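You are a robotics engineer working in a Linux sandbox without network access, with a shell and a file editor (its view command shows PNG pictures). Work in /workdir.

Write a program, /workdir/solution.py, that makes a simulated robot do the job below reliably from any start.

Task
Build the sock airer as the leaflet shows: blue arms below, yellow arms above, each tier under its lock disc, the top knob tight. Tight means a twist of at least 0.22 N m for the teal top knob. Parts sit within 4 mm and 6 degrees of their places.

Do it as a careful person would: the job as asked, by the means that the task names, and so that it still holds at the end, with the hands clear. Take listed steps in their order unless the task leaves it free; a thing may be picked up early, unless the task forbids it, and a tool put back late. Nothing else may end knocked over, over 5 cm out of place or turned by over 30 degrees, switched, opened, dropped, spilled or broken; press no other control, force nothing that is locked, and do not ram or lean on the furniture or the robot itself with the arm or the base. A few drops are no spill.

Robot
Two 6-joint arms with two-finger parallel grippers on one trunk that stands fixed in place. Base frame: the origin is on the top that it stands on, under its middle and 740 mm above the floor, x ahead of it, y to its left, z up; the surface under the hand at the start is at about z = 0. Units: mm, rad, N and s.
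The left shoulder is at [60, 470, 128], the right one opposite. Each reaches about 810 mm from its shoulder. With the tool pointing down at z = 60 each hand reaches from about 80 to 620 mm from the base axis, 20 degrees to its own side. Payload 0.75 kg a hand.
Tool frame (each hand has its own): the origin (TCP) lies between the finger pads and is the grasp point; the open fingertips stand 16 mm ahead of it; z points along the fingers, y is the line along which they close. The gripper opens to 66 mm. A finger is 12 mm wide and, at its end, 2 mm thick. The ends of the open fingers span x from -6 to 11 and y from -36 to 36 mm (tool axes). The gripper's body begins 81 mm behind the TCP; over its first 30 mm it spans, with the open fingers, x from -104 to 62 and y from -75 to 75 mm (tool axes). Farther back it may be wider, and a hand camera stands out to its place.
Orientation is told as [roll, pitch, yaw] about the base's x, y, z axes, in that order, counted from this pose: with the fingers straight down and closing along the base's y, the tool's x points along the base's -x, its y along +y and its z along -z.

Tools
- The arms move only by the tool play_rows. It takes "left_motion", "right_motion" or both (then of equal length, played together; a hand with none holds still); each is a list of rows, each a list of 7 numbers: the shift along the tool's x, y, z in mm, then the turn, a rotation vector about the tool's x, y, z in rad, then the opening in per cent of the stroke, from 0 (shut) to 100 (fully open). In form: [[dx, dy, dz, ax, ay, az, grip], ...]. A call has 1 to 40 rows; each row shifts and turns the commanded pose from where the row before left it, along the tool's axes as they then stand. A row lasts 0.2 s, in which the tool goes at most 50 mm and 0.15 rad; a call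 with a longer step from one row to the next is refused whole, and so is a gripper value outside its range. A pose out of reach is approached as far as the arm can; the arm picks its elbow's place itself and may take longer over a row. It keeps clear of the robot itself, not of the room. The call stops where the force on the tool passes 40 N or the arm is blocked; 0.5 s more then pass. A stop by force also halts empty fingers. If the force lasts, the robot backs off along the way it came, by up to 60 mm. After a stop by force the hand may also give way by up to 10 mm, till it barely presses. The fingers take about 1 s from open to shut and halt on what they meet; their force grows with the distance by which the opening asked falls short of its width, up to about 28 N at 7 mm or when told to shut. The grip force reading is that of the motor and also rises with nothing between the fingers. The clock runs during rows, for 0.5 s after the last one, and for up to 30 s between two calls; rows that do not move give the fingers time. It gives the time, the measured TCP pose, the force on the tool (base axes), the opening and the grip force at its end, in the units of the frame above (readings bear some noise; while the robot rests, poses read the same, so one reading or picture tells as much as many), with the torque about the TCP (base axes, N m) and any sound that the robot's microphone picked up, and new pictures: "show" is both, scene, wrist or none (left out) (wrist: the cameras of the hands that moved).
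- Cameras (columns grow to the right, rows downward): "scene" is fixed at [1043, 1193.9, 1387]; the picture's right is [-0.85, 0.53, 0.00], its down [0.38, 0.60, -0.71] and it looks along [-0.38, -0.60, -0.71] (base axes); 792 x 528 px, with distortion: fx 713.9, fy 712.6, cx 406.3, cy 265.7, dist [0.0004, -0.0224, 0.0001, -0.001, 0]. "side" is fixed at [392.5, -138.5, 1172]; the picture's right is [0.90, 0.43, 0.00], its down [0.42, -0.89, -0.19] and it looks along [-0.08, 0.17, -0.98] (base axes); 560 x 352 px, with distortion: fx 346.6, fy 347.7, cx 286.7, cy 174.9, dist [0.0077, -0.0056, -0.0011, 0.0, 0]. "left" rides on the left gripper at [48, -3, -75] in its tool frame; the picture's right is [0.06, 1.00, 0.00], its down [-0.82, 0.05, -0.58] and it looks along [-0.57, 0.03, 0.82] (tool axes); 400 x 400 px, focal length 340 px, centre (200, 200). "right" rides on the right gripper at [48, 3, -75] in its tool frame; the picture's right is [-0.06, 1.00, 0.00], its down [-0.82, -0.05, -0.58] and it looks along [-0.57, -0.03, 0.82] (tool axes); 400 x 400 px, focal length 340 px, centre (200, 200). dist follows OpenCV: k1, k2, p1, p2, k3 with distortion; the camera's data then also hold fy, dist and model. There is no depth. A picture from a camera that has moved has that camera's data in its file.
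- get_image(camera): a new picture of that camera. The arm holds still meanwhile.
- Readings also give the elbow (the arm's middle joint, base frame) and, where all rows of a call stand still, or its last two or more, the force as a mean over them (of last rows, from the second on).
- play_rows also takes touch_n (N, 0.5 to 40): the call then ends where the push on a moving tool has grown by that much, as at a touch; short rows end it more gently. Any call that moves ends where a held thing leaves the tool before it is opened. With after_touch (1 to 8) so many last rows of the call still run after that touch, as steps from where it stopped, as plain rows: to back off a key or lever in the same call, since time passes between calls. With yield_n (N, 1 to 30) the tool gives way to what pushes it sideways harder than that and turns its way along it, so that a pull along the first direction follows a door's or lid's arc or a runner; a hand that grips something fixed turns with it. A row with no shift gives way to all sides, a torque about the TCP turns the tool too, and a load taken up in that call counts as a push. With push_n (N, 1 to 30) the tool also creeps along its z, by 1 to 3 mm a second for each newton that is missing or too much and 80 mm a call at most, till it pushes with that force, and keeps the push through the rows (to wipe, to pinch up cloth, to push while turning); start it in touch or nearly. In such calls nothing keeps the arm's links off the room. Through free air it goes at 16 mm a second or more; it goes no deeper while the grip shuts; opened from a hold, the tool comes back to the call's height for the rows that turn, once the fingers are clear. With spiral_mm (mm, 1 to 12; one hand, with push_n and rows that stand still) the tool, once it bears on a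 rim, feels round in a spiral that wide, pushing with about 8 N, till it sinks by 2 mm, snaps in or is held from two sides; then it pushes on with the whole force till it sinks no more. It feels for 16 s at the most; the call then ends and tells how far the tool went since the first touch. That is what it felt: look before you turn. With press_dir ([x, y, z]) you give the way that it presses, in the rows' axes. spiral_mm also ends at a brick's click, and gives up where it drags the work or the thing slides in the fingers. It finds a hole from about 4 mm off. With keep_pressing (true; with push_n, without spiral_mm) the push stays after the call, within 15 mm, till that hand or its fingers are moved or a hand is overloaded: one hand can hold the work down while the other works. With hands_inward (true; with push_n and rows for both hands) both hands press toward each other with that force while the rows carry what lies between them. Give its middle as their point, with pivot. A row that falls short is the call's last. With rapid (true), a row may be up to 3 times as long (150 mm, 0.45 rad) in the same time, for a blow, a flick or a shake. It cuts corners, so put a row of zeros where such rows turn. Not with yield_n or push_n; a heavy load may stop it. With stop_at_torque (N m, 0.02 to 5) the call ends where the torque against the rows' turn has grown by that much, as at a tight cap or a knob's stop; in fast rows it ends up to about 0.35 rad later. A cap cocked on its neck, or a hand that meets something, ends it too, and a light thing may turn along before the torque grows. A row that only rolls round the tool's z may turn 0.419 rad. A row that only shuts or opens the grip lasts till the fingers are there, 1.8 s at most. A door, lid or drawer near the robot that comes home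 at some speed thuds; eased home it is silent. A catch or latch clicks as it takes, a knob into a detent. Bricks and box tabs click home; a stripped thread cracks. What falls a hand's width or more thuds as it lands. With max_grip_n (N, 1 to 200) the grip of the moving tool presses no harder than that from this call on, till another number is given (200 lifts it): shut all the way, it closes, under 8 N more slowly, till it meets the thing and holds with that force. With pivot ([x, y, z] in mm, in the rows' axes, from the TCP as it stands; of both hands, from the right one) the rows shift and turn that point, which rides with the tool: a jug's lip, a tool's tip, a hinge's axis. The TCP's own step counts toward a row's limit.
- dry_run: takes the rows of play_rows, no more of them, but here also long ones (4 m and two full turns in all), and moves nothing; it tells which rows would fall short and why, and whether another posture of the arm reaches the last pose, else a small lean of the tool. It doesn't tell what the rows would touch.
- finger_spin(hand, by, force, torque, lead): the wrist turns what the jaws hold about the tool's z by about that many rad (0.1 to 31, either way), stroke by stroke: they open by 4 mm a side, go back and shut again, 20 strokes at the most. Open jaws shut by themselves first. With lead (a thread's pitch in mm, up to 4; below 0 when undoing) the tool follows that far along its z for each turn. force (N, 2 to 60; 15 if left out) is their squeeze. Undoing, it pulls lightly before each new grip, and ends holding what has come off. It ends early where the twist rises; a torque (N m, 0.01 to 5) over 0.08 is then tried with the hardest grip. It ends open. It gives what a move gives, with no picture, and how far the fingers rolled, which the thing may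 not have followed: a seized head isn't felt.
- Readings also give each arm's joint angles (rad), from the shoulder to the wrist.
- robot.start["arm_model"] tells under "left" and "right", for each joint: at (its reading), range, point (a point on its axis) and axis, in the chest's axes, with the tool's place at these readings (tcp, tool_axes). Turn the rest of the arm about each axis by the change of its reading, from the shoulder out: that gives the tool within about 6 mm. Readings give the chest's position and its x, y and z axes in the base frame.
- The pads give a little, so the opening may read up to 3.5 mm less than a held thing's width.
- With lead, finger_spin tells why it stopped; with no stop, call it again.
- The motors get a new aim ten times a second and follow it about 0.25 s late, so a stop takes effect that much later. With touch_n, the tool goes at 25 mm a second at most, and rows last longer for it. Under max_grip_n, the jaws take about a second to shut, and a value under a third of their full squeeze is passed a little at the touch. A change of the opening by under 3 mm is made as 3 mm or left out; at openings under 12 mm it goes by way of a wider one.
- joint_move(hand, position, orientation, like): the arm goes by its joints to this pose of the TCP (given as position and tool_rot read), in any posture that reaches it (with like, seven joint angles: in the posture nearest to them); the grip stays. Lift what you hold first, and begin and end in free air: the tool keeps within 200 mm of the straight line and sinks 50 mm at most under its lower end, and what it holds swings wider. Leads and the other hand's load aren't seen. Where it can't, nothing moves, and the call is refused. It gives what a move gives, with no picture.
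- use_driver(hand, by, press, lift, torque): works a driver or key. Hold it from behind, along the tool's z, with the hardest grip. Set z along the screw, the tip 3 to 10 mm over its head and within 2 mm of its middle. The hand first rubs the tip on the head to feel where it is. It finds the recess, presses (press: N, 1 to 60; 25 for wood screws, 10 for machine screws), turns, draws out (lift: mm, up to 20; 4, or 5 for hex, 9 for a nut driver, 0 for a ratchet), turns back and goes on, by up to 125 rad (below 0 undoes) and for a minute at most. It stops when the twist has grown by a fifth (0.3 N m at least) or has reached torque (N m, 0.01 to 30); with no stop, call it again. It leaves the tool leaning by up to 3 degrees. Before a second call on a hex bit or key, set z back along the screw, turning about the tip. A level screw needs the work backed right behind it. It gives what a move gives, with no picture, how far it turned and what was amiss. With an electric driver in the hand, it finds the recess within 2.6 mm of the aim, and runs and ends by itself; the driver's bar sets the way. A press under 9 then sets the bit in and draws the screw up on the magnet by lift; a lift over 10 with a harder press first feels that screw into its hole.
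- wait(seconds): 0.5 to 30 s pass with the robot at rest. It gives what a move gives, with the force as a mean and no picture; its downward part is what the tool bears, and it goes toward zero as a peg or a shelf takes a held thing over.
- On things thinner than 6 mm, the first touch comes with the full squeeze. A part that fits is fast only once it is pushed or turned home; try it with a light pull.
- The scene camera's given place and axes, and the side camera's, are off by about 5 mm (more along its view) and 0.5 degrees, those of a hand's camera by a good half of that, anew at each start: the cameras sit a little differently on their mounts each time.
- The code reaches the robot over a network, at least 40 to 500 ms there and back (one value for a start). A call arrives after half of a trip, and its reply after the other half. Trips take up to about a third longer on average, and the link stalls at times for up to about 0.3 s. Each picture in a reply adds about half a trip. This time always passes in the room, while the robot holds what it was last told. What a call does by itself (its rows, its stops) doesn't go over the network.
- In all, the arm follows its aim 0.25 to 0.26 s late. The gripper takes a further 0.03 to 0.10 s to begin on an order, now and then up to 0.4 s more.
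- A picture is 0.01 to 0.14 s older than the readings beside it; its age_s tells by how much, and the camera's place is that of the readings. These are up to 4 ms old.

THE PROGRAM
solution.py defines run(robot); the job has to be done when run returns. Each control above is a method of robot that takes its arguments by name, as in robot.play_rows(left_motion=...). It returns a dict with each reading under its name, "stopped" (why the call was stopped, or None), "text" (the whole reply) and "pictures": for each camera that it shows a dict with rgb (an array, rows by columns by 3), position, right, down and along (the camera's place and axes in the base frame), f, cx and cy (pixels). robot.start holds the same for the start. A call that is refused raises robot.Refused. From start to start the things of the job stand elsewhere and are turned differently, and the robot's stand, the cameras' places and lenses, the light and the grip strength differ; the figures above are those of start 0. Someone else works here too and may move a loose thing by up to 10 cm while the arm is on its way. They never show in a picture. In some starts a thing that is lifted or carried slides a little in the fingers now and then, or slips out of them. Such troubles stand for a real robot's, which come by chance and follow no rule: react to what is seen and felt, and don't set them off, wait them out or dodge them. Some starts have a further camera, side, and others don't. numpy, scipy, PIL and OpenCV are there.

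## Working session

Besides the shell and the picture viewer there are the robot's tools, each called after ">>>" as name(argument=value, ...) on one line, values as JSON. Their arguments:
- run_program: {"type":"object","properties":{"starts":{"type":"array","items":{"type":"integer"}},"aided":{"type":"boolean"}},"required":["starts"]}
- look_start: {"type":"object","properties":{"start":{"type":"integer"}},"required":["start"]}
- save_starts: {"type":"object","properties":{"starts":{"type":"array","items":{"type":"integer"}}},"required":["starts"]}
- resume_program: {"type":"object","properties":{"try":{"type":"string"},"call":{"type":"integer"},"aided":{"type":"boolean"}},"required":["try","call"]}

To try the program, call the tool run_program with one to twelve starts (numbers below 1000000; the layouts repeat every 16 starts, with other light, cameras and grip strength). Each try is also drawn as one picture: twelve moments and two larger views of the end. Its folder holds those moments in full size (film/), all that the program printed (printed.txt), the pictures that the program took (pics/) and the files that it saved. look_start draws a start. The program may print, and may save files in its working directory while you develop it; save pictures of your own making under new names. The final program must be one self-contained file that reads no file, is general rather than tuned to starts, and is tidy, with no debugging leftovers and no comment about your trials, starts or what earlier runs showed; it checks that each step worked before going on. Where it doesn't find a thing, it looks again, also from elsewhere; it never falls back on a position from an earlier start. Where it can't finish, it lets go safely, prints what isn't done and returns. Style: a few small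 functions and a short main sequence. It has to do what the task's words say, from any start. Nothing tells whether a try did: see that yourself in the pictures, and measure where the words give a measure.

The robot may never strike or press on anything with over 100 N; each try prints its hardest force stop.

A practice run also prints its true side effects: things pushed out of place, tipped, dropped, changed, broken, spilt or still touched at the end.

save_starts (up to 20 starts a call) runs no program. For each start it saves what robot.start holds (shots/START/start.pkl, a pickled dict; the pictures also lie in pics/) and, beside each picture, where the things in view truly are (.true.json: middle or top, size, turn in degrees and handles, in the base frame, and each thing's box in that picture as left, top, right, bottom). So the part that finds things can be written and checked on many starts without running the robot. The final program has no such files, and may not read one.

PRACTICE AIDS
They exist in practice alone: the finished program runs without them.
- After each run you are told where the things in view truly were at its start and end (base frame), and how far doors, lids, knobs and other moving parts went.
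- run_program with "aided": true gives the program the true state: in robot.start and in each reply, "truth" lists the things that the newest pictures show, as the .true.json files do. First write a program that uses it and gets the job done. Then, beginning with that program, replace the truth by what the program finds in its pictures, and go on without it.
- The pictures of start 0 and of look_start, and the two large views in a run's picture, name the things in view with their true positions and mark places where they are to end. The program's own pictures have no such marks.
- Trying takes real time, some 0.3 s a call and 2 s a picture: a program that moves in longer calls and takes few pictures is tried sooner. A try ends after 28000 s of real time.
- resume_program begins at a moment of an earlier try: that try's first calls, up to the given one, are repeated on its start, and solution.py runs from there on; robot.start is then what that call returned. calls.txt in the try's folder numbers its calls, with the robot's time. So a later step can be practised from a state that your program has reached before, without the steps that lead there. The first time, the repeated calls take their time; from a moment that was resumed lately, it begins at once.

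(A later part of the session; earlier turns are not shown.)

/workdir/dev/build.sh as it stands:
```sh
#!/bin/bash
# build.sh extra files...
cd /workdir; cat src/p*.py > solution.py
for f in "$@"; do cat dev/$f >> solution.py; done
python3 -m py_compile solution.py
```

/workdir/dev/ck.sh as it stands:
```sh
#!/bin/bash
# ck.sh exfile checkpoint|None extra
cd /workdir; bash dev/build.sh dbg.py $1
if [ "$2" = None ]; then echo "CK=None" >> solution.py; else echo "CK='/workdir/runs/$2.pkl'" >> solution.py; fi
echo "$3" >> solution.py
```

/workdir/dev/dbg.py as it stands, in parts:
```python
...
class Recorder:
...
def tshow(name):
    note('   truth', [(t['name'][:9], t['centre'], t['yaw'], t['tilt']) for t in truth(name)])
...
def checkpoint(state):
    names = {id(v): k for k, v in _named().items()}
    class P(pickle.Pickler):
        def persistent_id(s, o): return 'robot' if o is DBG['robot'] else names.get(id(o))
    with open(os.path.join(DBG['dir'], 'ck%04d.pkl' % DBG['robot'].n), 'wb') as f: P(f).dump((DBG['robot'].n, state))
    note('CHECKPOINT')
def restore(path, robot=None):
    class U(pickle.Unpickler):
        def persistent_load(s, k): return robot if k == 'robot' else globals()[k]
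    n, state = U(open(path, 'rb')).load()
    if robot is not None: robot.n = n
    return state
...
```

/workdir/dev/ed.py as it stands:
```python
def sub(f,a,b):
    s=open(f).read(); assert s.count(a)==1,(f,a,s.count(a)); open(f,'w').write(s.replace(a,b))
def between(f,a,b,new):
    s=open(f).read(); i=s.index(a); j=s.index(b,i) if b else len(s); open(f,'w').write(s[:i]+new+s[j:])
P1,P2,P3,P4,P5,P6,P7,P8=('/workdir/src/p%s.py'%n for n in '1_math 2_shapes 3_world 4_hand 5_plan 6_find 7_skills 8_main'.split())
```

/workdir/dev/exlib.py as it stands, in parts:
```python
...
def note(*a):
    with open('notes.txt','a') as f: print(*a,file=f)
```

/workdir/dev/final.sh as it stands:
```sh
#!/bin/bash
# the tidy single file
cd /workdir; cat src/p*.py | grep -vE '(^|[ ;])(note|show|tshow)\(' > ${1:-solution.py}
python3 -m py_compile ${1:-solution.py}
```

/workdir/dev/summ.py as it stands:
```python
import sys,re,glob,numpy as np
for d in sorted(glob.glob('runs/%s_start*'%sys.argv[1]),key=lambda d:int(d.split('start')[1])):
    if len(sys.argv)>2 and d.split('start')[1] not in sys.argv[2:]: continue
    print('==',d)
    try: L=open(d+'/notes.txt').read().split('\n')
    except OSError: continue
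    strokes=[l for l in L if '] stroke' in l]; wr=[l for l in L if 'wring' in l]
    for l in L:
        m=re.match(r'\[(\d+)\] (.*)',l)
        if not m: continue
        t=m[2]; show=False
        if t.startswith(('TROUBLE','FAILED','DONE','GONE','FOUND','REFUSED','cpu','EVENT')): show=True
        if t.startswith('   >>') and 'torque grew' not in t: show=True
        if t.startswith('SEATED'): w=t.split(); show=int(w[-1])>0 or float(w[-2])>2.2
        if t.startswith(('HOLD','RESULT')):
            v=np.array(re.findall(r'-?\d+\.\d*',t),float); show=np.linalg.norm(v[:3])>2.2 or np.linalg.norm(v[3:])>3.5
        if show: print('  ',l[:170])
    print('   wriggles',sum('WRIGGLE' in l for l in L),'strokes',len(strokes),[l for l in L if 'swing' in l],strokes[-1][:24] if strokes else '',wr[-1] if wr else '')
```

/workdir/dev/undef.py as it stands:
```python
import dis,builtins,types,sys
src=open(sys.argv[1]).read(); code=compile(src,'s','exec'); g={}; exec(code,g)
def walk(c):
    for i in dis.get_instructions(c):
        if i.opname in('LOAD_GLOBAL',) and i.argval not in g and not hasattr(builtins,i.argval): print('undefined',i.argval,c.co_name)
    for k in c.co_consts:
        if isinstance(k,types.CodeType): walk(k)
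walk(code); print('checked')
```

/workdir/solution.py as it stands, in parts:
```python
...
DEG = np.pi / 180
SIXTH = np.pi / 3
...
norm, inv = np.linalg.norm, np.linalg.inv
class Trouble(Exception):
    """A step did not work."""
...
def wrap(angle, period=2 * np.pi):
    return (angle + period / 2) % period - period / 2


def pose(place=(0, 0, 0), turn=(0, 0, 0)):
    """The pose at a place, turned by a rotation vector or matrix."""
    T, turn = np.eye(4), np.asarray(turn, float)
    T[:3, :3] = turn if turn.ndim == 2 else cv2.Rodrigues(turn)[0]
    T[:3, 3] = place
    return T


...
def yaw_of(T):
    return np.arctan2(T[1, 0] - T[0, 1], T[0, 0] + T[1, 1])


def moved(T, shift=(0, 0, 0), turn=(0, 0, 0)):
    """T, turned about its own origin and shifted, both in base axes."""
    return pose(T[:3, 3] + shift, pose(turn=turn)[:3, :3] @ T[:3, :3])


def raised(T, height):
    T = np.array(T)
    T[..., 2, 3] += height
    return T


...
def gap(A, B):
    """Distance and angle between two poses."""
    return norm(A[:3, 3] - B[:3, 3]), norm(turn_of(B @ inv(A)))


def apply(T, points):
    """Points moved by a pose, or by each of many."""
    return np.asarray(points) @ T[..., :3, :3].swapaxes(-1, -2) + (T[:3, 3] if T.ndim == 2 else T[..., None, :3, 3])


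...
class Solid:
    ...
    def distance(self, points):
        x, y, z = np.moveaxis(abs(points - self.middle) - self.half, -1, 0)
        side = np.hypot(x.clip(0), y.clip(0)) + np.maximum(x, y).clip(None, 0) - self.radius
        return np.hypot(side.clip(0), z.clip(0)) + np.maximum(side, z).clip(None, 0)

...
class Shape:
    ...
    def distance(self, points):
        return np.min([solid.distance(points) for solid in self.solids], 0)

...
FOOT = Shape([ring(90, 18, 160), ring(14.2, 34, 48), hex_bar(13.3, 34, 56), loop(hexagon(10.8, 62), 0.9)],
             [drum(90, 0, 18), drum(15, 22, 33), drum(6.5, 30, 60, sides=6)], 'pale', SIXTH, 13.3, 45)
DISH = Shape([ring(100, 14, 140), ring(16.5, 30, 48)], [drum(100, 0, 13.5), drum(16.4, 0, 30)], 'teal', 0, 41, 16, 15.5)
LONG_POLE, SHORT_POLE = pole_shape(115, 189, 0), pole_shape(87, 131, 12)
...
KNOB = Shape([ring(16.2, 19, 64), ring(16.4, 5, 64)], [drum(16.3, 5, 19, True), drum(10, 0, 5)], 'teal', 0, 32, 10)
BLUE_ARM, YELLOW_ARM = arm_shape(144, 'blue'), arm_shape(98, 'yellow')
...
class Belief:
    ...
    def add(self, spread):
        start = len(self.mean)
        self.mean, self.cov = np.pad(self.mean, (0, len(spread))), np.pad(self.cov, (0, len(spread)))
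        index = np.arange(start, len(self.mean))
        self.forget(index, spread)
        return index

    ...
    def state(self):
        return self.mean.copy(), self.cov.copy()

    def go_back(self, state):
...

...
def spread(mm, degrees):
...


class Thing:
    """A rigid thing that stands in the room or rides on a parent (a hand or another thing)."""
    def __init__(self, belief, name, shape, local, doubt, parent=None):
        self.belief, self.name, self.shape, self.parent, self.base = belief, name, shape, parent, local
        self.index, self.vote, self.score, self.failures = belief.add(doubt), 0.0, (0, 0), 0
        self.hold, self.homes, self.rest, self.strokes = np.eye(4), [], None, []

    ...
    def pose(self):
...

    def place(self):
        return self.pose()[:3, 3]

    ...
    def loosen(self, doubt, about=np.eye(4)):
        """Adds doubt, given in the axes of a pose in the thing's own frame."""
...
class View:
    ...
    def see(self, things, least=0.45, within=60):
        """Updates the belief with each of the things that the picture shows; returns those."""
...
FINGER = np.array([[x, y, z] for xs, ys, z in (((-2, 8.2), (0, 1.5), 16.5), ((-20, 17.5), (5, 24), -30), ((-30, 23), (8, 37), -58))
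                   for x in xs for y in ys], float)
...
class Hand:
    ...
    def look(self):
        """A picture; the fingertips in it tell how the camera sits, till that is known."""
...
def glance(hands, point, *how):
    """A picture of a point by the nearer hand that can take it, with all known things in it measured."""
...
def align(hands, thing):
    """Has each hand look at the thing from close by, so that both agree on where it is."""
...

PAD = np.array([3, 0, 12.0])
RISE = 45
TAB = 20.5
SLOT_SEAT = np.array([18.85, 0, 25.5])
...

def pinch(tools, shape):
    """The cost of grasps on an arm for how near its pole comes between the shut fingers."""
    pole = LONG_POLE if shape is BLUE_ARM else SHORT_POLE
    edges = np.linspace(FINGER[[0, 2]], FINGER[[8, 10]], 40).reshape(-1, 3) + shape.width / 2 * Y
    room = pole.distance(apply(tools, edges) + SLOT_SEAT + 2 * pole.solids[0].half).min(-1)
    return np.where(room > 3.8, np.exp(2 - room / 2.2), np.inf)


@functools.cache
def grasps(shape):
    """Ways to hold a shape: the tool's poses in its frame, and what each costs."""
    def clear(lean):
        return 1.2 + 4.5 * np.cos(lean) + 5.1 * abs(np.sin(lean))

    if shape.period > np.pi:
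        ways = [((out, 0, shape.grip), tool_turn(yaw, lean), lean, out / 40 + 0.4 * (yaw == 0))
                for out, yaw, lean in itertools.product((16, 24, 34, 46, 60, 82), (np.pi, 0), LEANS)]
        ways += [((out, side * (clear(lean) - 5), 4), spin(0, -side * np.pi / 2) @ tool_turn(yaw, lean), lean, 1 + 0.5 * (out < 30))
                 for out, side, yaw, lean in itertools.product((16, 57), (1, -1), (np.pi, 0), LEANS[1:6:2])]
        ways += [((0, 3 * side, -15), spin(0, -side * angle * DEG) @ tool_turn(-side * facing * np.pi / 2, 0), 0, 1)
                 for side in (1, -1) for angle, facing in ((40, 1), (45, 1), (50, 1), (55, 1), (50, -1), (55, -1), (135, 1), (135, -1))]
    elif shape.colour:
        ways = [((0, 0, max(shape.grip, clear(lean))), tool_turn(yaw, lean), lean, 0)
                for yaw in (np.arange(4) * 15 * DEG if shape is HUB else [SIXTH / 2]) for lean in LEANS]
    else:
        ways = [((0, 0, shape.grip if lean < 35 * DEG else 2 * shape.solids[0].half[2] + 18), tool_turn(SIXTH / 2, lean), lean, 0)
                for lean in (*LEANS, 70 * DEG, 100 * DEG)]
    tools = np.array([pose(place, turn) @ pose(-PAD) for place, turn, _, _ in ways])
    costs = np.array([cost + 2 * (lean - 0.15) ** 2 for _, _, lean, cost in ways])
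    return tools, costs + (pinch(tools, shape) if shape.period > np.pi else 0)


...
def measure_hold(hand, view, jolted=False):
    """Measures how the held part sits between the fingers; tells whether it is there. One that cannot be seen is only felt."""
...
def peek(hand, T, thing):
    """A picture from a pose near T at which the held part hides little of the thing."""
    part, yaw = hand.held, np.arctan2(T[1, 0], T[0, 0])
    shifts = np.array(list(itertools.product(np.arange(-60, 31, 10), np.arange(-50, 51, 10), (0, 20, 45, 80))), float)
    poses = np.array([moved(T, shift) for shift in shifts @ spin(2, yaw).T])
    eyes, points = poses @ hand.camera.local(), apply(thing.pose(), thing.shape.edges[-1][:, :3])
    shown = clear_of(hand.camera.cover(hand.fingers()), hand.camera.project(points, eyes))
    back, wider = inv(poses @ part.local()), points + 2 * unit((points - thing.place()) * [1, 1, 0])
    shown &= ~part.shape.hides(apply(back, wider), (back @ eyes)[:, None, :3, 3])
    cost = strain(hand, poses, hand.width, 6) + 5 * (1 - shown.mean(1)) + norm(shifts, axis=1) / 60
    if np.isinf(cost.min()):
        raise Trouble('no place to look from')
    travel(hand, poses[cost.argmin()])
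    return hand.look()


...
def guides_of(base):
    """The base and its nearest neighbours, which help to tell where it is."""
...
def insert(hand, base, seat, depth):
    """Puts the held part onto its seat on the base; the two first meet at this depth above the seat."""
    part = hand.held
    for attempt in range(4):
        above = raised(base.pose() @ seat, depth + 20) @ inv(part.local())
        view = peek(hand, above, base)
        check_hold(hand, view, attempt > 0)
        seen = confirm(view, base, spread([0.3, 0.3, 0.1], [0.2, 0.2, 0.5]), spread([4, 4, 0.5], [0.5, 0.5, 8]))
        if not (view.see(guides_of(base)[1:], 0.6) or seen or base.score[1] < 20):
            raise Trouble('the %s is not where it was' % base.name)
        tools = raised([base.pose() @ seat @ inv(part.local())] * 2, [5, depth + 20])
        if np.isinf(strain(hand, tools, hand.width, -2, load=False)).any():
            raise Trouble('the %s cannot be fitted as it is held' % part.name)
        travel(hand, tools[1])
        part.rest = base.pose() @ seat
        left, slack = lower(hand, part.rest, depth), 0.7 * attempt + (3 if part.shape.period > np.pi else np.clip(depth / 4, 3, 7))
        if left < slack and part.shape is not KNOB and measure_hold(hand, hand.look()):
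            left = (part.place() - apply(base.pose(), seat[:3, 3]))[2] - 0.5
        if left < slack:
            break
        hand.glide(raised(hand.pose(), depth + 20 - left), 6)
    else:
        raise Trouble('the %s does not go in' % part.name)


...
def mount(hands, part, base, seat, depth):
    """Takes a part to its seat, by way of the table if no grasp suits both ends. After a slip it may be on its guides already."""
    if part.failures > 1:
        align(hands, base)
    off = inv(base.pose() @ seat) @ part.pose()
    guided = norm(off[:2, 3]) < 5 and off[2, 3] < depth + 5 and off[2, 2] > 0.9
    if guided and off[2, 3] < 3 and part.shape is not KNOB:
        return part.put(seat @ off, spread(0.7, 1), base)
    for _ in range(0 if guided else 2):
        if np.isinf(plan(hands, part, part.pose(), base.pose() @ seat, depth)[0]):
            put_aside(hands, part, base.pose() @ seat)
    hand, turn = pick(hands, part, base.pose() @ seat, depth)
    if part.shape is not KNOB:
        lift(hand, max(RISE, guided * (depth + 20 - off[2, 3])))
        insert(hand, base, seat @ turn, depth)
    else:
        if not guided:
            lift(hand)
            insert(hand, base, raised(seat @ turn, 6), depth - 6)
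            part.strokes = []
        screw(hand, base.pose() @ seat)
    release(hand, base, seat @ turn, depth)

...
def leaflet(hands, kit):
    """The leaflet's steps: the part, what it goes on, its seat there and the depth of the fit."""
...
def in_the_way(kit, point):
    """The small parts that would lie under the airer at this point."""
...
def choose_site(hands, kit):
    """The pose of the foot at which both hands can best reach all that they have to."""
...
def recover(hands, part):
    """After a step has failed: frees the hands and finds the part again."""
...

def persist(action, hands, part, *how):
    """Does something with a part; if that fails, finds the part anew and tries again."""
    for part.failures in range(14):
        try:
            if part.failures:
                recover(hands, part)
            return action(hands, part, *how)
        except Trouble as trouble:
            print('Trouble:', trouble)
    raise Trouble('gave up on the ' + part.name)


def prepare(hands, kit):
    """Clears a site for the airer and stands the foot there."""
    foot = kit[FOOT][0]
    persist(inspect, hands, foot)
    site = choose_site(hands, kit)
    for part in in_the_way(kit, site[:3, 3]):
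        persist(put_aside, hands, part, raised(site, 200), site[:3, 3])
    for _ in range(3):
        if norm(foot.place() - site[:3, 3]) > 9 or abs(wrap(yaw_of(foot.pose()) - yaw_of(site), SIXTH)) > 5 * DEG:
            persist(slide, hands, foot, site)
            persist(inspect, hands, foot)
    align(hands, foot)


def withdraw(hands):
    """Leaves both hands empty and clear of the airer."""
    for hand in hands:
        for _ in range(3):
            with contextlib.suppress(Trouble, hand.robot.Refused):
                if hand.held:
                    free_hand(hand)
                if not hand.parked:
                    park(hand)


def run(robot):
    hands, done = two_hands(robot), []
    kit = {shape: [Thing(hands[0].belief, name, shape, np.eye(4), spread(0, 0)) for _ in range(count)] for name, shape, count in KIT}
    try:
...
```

```bash
cd /workdir; python3 - <<'EOF'
import sys; sys.path.insert(0,'dev')
from ed import *
sub(P3,"self.index, self.vote, self.score, self.failures = belief.add(doubt), 0.0, (0, 0), 0","self.index, self.vote, self.score, self.failures, self.missed = belief.add(doubt), 0.0, (0, 0), 0, False")
between(P7,"def pinch(","@functools.cache",'''def crowding(tools, shape):
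    """The cost of grasps on an arm for how near its pole comes to the shut fingers and to the lens."""
    pole = LONG_POLE if shape is BLUE_ARM else SHORT_POLE
    edges = np.linspace(FINGER[[0, 2]], FINGER[[8, 10]], 40).reshape(-1, 3) + shape.width / 2 * Y
    fingers, lens = (pole.distance(apply(tools, points) + SLOT_SEAT + 2 * pole.solids[0].half).min(-1) for points in (edges, LENS[None]))
    return np.where(fingers > 3.8, np.exp(2 - fingers / 2.2) + np.exp(3 - lens / 8), np.inf)


''')
sub(P7,"(pinch(tools, shape) if","(crowding(tools, shape) if")
sub(P7,"PAD = np.array([3, 0, 12.0])\n","PAD = np.array([3, 0, 12.0])\nLENS = np.array([48, 0, -75.0])\n")
sub(P7,"np.arange(-60, 31, 10)","np.arange(-100, 81, 10)")
sub(P7,"""        if not (view.see(guides_of(base)[1:], 0.6) or seen or base.score[1] < 20):
            raise""","""        base.missed = not (view.see(guides_of(base)[1:], 0.6) or seen or base.score[1] < 20)
        if base.missed:
            raise""")
sub(P7,"""        if left < slack and part.shape is not KNOB and measure_hold(hand, hand.look()):
            left = (part.place() - apply(base.pose(), seat[:3, 3]))[2] - 0.5
""","""        if left < slack and part.shape is not KNOB:
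            if measure_hold(hand, hand.look()):
                left = (part.place() - apply(base.pose(), seat[:3, 3]))[2] - 0.5
            elif attempt == 0:
                left = slack
""")
sub(P7,"""    if part.failures > 1:
        align(hands, base)
""","""    if base.missed:
        find_airer(hands, base)
    elif part.failures > 1:
        align(hands, base)
""")
between(P8,"def persist(","def withdraw(",'''def persist(action, hands, part, *how):
    """Does something with a part; if that fails, finds the part anew and tries again."""
    troubles = []
    while len(troubles) < 14 and troubles.count('cannot find the ' + part.name) < 3:
        part.failures = len(troubles)
        try:
            if troubles:
                recover(hands, part)
            return action(hands, part, *how)
        except Trouble as trouble:
            note('TROUBLE', trouble); tshow(None)
            print('Trouble:', trouble)
            troubles.append(str(trouble))
    raise Trouble('gave up on the ' + part.name)


def stand_foot(hands, foot, site):
    """Slides the foot till it is seen to stand on the site."""
    for _ in range(3):
        note('FOOT', foot.place(), yaw_of(foot.pose()) / DEG, site[:3, 3], yaw_of(site) / DEG); tshow('foot')
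        if norm(foot.place() - site[:3, 3]) > 9 or abs(wrap(yaw_of(foot.pose()) - yaw_of(site), SIXTH)) > 5 * DEG:
            persist(slide, hands, foot, site)
            persist(inspect, hands, foot)
    align(hands, foot)


def find_airer(hands, base):
    """Looks whether the airer has been moved. A bare foot is slid back; once it bears the dish, the work goes on where it stands."""
    belief, foot, base.missed = base.belief, base, False
    while foot.parent:
        foot = foot.parent
    site, dishes = foot.pose(), [thing for thing in belief.things if thing.parent is foot and thing.shape is DISH]
    if not dishes:
        recover(hands, foot)
        persist(inspect, hands, foot)
        return stand_foot(hands, foot, site)
    view, before = glance(hands, foot.place(), 400, 20 * DEG), belief.state()
    foot.loosen(spread([40, 40, 0], [0, 0, 12]))
    if not (view and view.see(dishes, 0.55, 100)) or gap(foot.pose(), site)[0] < 10:
        belief.go_back(before)
    align(hands, base)


def prepare(hands, kit):
    """Clears a site for the airer and stands the foot there."""
    foot = kit[FOOT][0]
    persist(inspect, hands, foot)
    site = choose_site(hands, kit)
    for part in in_the_way(kit, site[:3, 3]):
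        persist(put_aside, hands, part, raised(site, 200), site[:3, 3])
    stand_foot(hands, foot, site)


''')
EOF
cat > dev/ex19.py <<'EOF'

Thing.missed=False
def run(robot):
    robot=Recorder(robot); t0=time.process_time()
    hands,kit,done=restore(CK,robot); foot=kit[FOOT][0]
    try:
        for s in leaflet(hands,kit):
            if done>=LAST: break
            if s[0].parent is s[1]: continue
            if done in SHIFT: foot.base=moved(foot.base,np.array(SHIFT[done][:2]+[0.]),SHIFT[done][2]*DEG*Z); note('EVENT shift',SHIFT[done])
            persist(mount,hands,*s); done+=1; checkpoint((hands,kit,done))
        note('DONE')
    except Trouble as e: print(e); note('FAILED',e)
    withdraw(hands)
    note('cpu',time.process_time()-t0)
EOF
bash dev/ck.sh ex19.py 039_start75/ck0120 "LAST=6; SHIFT={0:[10,-45,10],1:[60,50,20]}"; python3 dev/undef.py solution.py | tail -3
```

```text
checked
```

>>> resume_program(try="039_start75", call=120, aided=true)

```text
start 75: the program ran to its end; ended at 963 s after 280 calls; force stops 0; side effects: none; picture: runs/043_start75/film.png
truly, at the start (base frame, mm): airer foot middle [229.0, 24.0, 31.0], turned 93.0 degrees; teal drip dish middle [46.0, -206.0, 15.0], turned 82.0 degrees; long airer pole middle [40.0, 185.0, 111.0], turned 74.0 degrees; white hub middle [411.0, 187.0, 12.0], turned 111.0 degrees; long blue arm middle [423.0, -241.0, 33.0], turned 102.0 degrees; long blue arm middle [380.0, -250.0, 33.0], turned 102.0 degrees; long blue arm middle [337.0, -259.0, 33.0], turned 102.0 degrees; long blue arm middle [294.0, -268.0, 33.0], turned 102.0 degrees; long blue arm middle [250.0, -277.0, 33.0], turned 102.0 degrees; long blue arm middle [207.0, -286.0, 33.0], turned 102.0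 degrees; grey lock disc middle [401.0, -54.0, 5.0], turned -146.0 degrees; short airer pole middle [60.0, 252.0, 88.0], turned 74.0 degrees; white hub middle [419.0, 50.0, 12.0], turned 85.0 degrees; short yellow arm middle [404.0, 310.0, 33.0], turned 92.0 degrees; short yellow arm middle [360.0, 308.0, 33.0], turned 92.0 degrees; short yellow arm middle [316.0, 307.0, 33.0], turned 92.0 degrees
truly, at the end (base frame, mm): airer foot middle [182.0, 5.0, 31.0], turned 93.0 degrees; teal drip dish middle [182.0, 5.0, 37.0], turned -35.0 degrees; long airer pole middle [182.0, 7.0, 129.0], turned 93.0 degrees; white hub middle [411.0, 187.0, 12.0], turned 111.0 degrees; long blue arm middle [421.0, -242.0, 33.0], turned 102.0 degrees; long blue arm middle [378.0, -251.0, 33.0], turned 102.0 degrees; long blue arm middle [335.0, -260.0, 33.0], turned 102.0 degrees; long blue arm middle [106.0, 46.0, 155.0], turned 153.0 degrees; long blue arm middle [177.0, 92.0, 153.0], turned 93.0 degrees; long blue arm middle [253.0, 53.0, 155.0], turned 33.0 degrees; grey lock disc middle [401.0, -54.0, 5.0], turned -146.0 degrees; short airer pole middle [60.0, 253.0, 88.0], turned 74.0 degrees; white hub middle [181.0, 7.0, 162.0], turned -27.0 degrees; short yellow arm middle [404.0, 310.0, 33.0], turned 92.0 degrees; short yellow arm middle [360.0, 308.0, 33.0], turned 92.0 degrees; short yellow arm middle [316.0, 307.0, 33.0], turned 92.0 degrees
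Trouble: the foot is not where it was
Trouble: the foot is not where it was
Trouble: the hub is not where it was
```

```bash
cd /workdir; python3 dev/summ.py 043; grep -E 'PLAN|peek|FOOT|SEATED|RESULT|TROUBLE|EVENT' runs/043_start75/notes.txt | cut -c1-150; grep -B8 -A1 'TROUBLE the hub' runs/043_start75/notes.txt | cut -c1-300
```

```text
== runs/043_start75
   [120] EVENT shift [10, -45, 10]
   [133] TROUBLE the foot is not where it was
   [146] GONE foot [183.43   5.77   0.03]
   [149] FOUND [174.41  50.44  -0.01] 0.0021790618422221904
   [198] EVENT shift [60, 50, 20]
   [212] TROUBLE the foot is not where it was
   [265] TROUBLE the hub is not where it was
   [267] GONE hub [419.51  52.47  -0.04]
   [288] FOUND [453.79  89.2    0.03] 0.027082394020337713
   [398] DONE
   [400] cpu 49.655538756
   wriggles 0 strokes 0 []  
[120] EVENT shift [10, -45, 10]
[120] PLAN dish right 0.12438466821820685 [-2.52  4.36 27.3 ] 10.000000000000012 [ 0.49 -0.85  0.17]
[130] peek [10.  0.  0.] 1.0
[133] TROUBLE the foot is not where it was
[151] FOOT [173.85  50.77   0.03] 29.111483661682342 [183.43   5.77   0.03] -21.910124396843038
[151] PLAN foot left 0.009711732169020815 [ 4.36 -2.52 56.3 ] 10.000000000000012 [-0.85  0.49  0.17]
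[168] FOOT [182.48   7.6    0.05] -25.99961930579314 [183.43   5.77   0.03] -21.910124396843038
[168] FOOT [182.48   7.6    0.05] -25.99961930579314 [183.43   5.77   0.03] -21.910124396843038
[173] PLAN dish right 0.3168930111156099 [ 3.46  6.   26.25] 19.999999999999993 [-0.47 -0.81  0.34]
[182] peek [0. 0. 0.] 1.0
[195] SEATED dish -0.45289318672674383 0
[198] RESULT dish [-0.02  0.37 -0.54] [-0.36  0.12  0.  ]
[198] EVENT shift [60, 50, 20]
[198] PLAN long pole left 0.04044476582295664 [  4.36  -2.52 182.3 ] 10.000000000000012 [-0.85  0.49  0.17]
[210] peek [-20.   0.   0.] 1.0
[212] TROUBLE the foot is not where it was
[213] peek [0. 0. 0.] 0.58125
[226] SEATED long pole -1.9632140343103401 0
[229] RESULT long pole [-0.12  0.03  0.14] [-0.06 -0.22 -0.18]
[236] PLAN long pole left 0.27301298547812947 [  4.36  -2.52 182.3 ] 10.000000000000012 [-0.85  0.49  0.17]
[247] peek [-20.   0.   0.] 1.0
[257] SEATED long pole -3.2680578772420787 0
[260] RESULT long pole [-0.05  0.02 -0.01] [-0.02 -0.19 -0.69]
[260] PLAN hub left 0.11748787708399636 [-4.36  2.52 23.3 ] 10.00000000000005 [ 0.85 -0.49  0.17]
[265] TROUBLE the hub is not where it was
[288] PLAN hub left 0.17222041707897684 [ 6.    3.46 22.25] 19.999999999999993 [-0.81 -0.47  0.34]
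[299] peek [-30. -40.   0.] 1.0
[316] SEATED hub -0.7192595434533757 0
[319] RESULT hub [ 0.24 -0.03 -0.31] [ 0.08  0.24 -0.08]
[319] PLAN blue arm right 1.1702667324266585 [16.87 -0.   16.84] 10.000000000000012 [-0.98  0.   -0.17]
[329] peek [40. 30. 20.] 0.9880952380952381
[343] SEATED blue arm -2.0907071774201427 0
[346] RESULT blue arm [-0.12 -0.   -0.39] [ 0.03  1.8  -0.08]
[346] PLAN blue arm right 1.1616125217796203 [16.87 -0.   16.84] 10.000000000000012 [-0.98  0.   -0.17]
[357] peek [40. 30. 20.] 0.9880952380952381
[370] SEATED blue arm -1.2253069335232851 0
[373] RESULT blue arm [-0.05 -0.02 -0.16] [ 0.    1.26 -0.55]
[373] PLAN blue arm right 0.8622099475672118 [19.  -0.  16.5] 0.0 [-1.  0.  0.]
[383] peek [ 30. -40.  20.] 1.0
[395] SEATED blue arm -1.472157505793973 0
[398] RESULT blue arm [-0.03  0.03 -0.1 ] [-0.    1.26  0.4 ]
[260] see left long pole(0.95,120,0.6mm,1.0d) long pole(0.95,120,0.6mm,1.0d) dish(1.00,90,0.6mm,0.3d)
[260] RESULT long pole [-0.05  0.02 -0.01] [-0.02 -0.19 -0.69]
[260] CHECKPOINT
[260] PLAN hub left 0.11748787708399636 [-4.36  2.52 23.3 ] 10.00000000000005 [ 0.85 -0.49  0.17]
[263] see left hub(0.87,150,1.4mm,0.1d)
[264]       reach 0 1.5 [-0.47 -0.96  0.19]
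[265] see left !hub(0.09,152,0.0mm,0.0d)
[265] see left !hub(0.09,146,0.0mm,0.0d)
[265] TROUBLE the hub is not where it was
[265]    truth [('airer foo', [182.0, 5.0, 31.0], 93.0, 0), ('teal drip', [182.0, 5.0, 37.0], -35.0, 0), ('long aire', [182.0, 5.0, 129.0], 93.0, 0), ('white hub', [411.0, 187.0, 12.0], 111.0, 0), ('long blue', [423.0, -241.0, 33.0], 102.0, 0), ('long blue', [380.0, -250.0, 33.0], 102.0, 0), ('long 
```

```bash
cd /workdir; bash dev/final.sh; python3 dev/undef.py solution.py; wc -l solution.py
```

```text
checked
1821 solution.py
```

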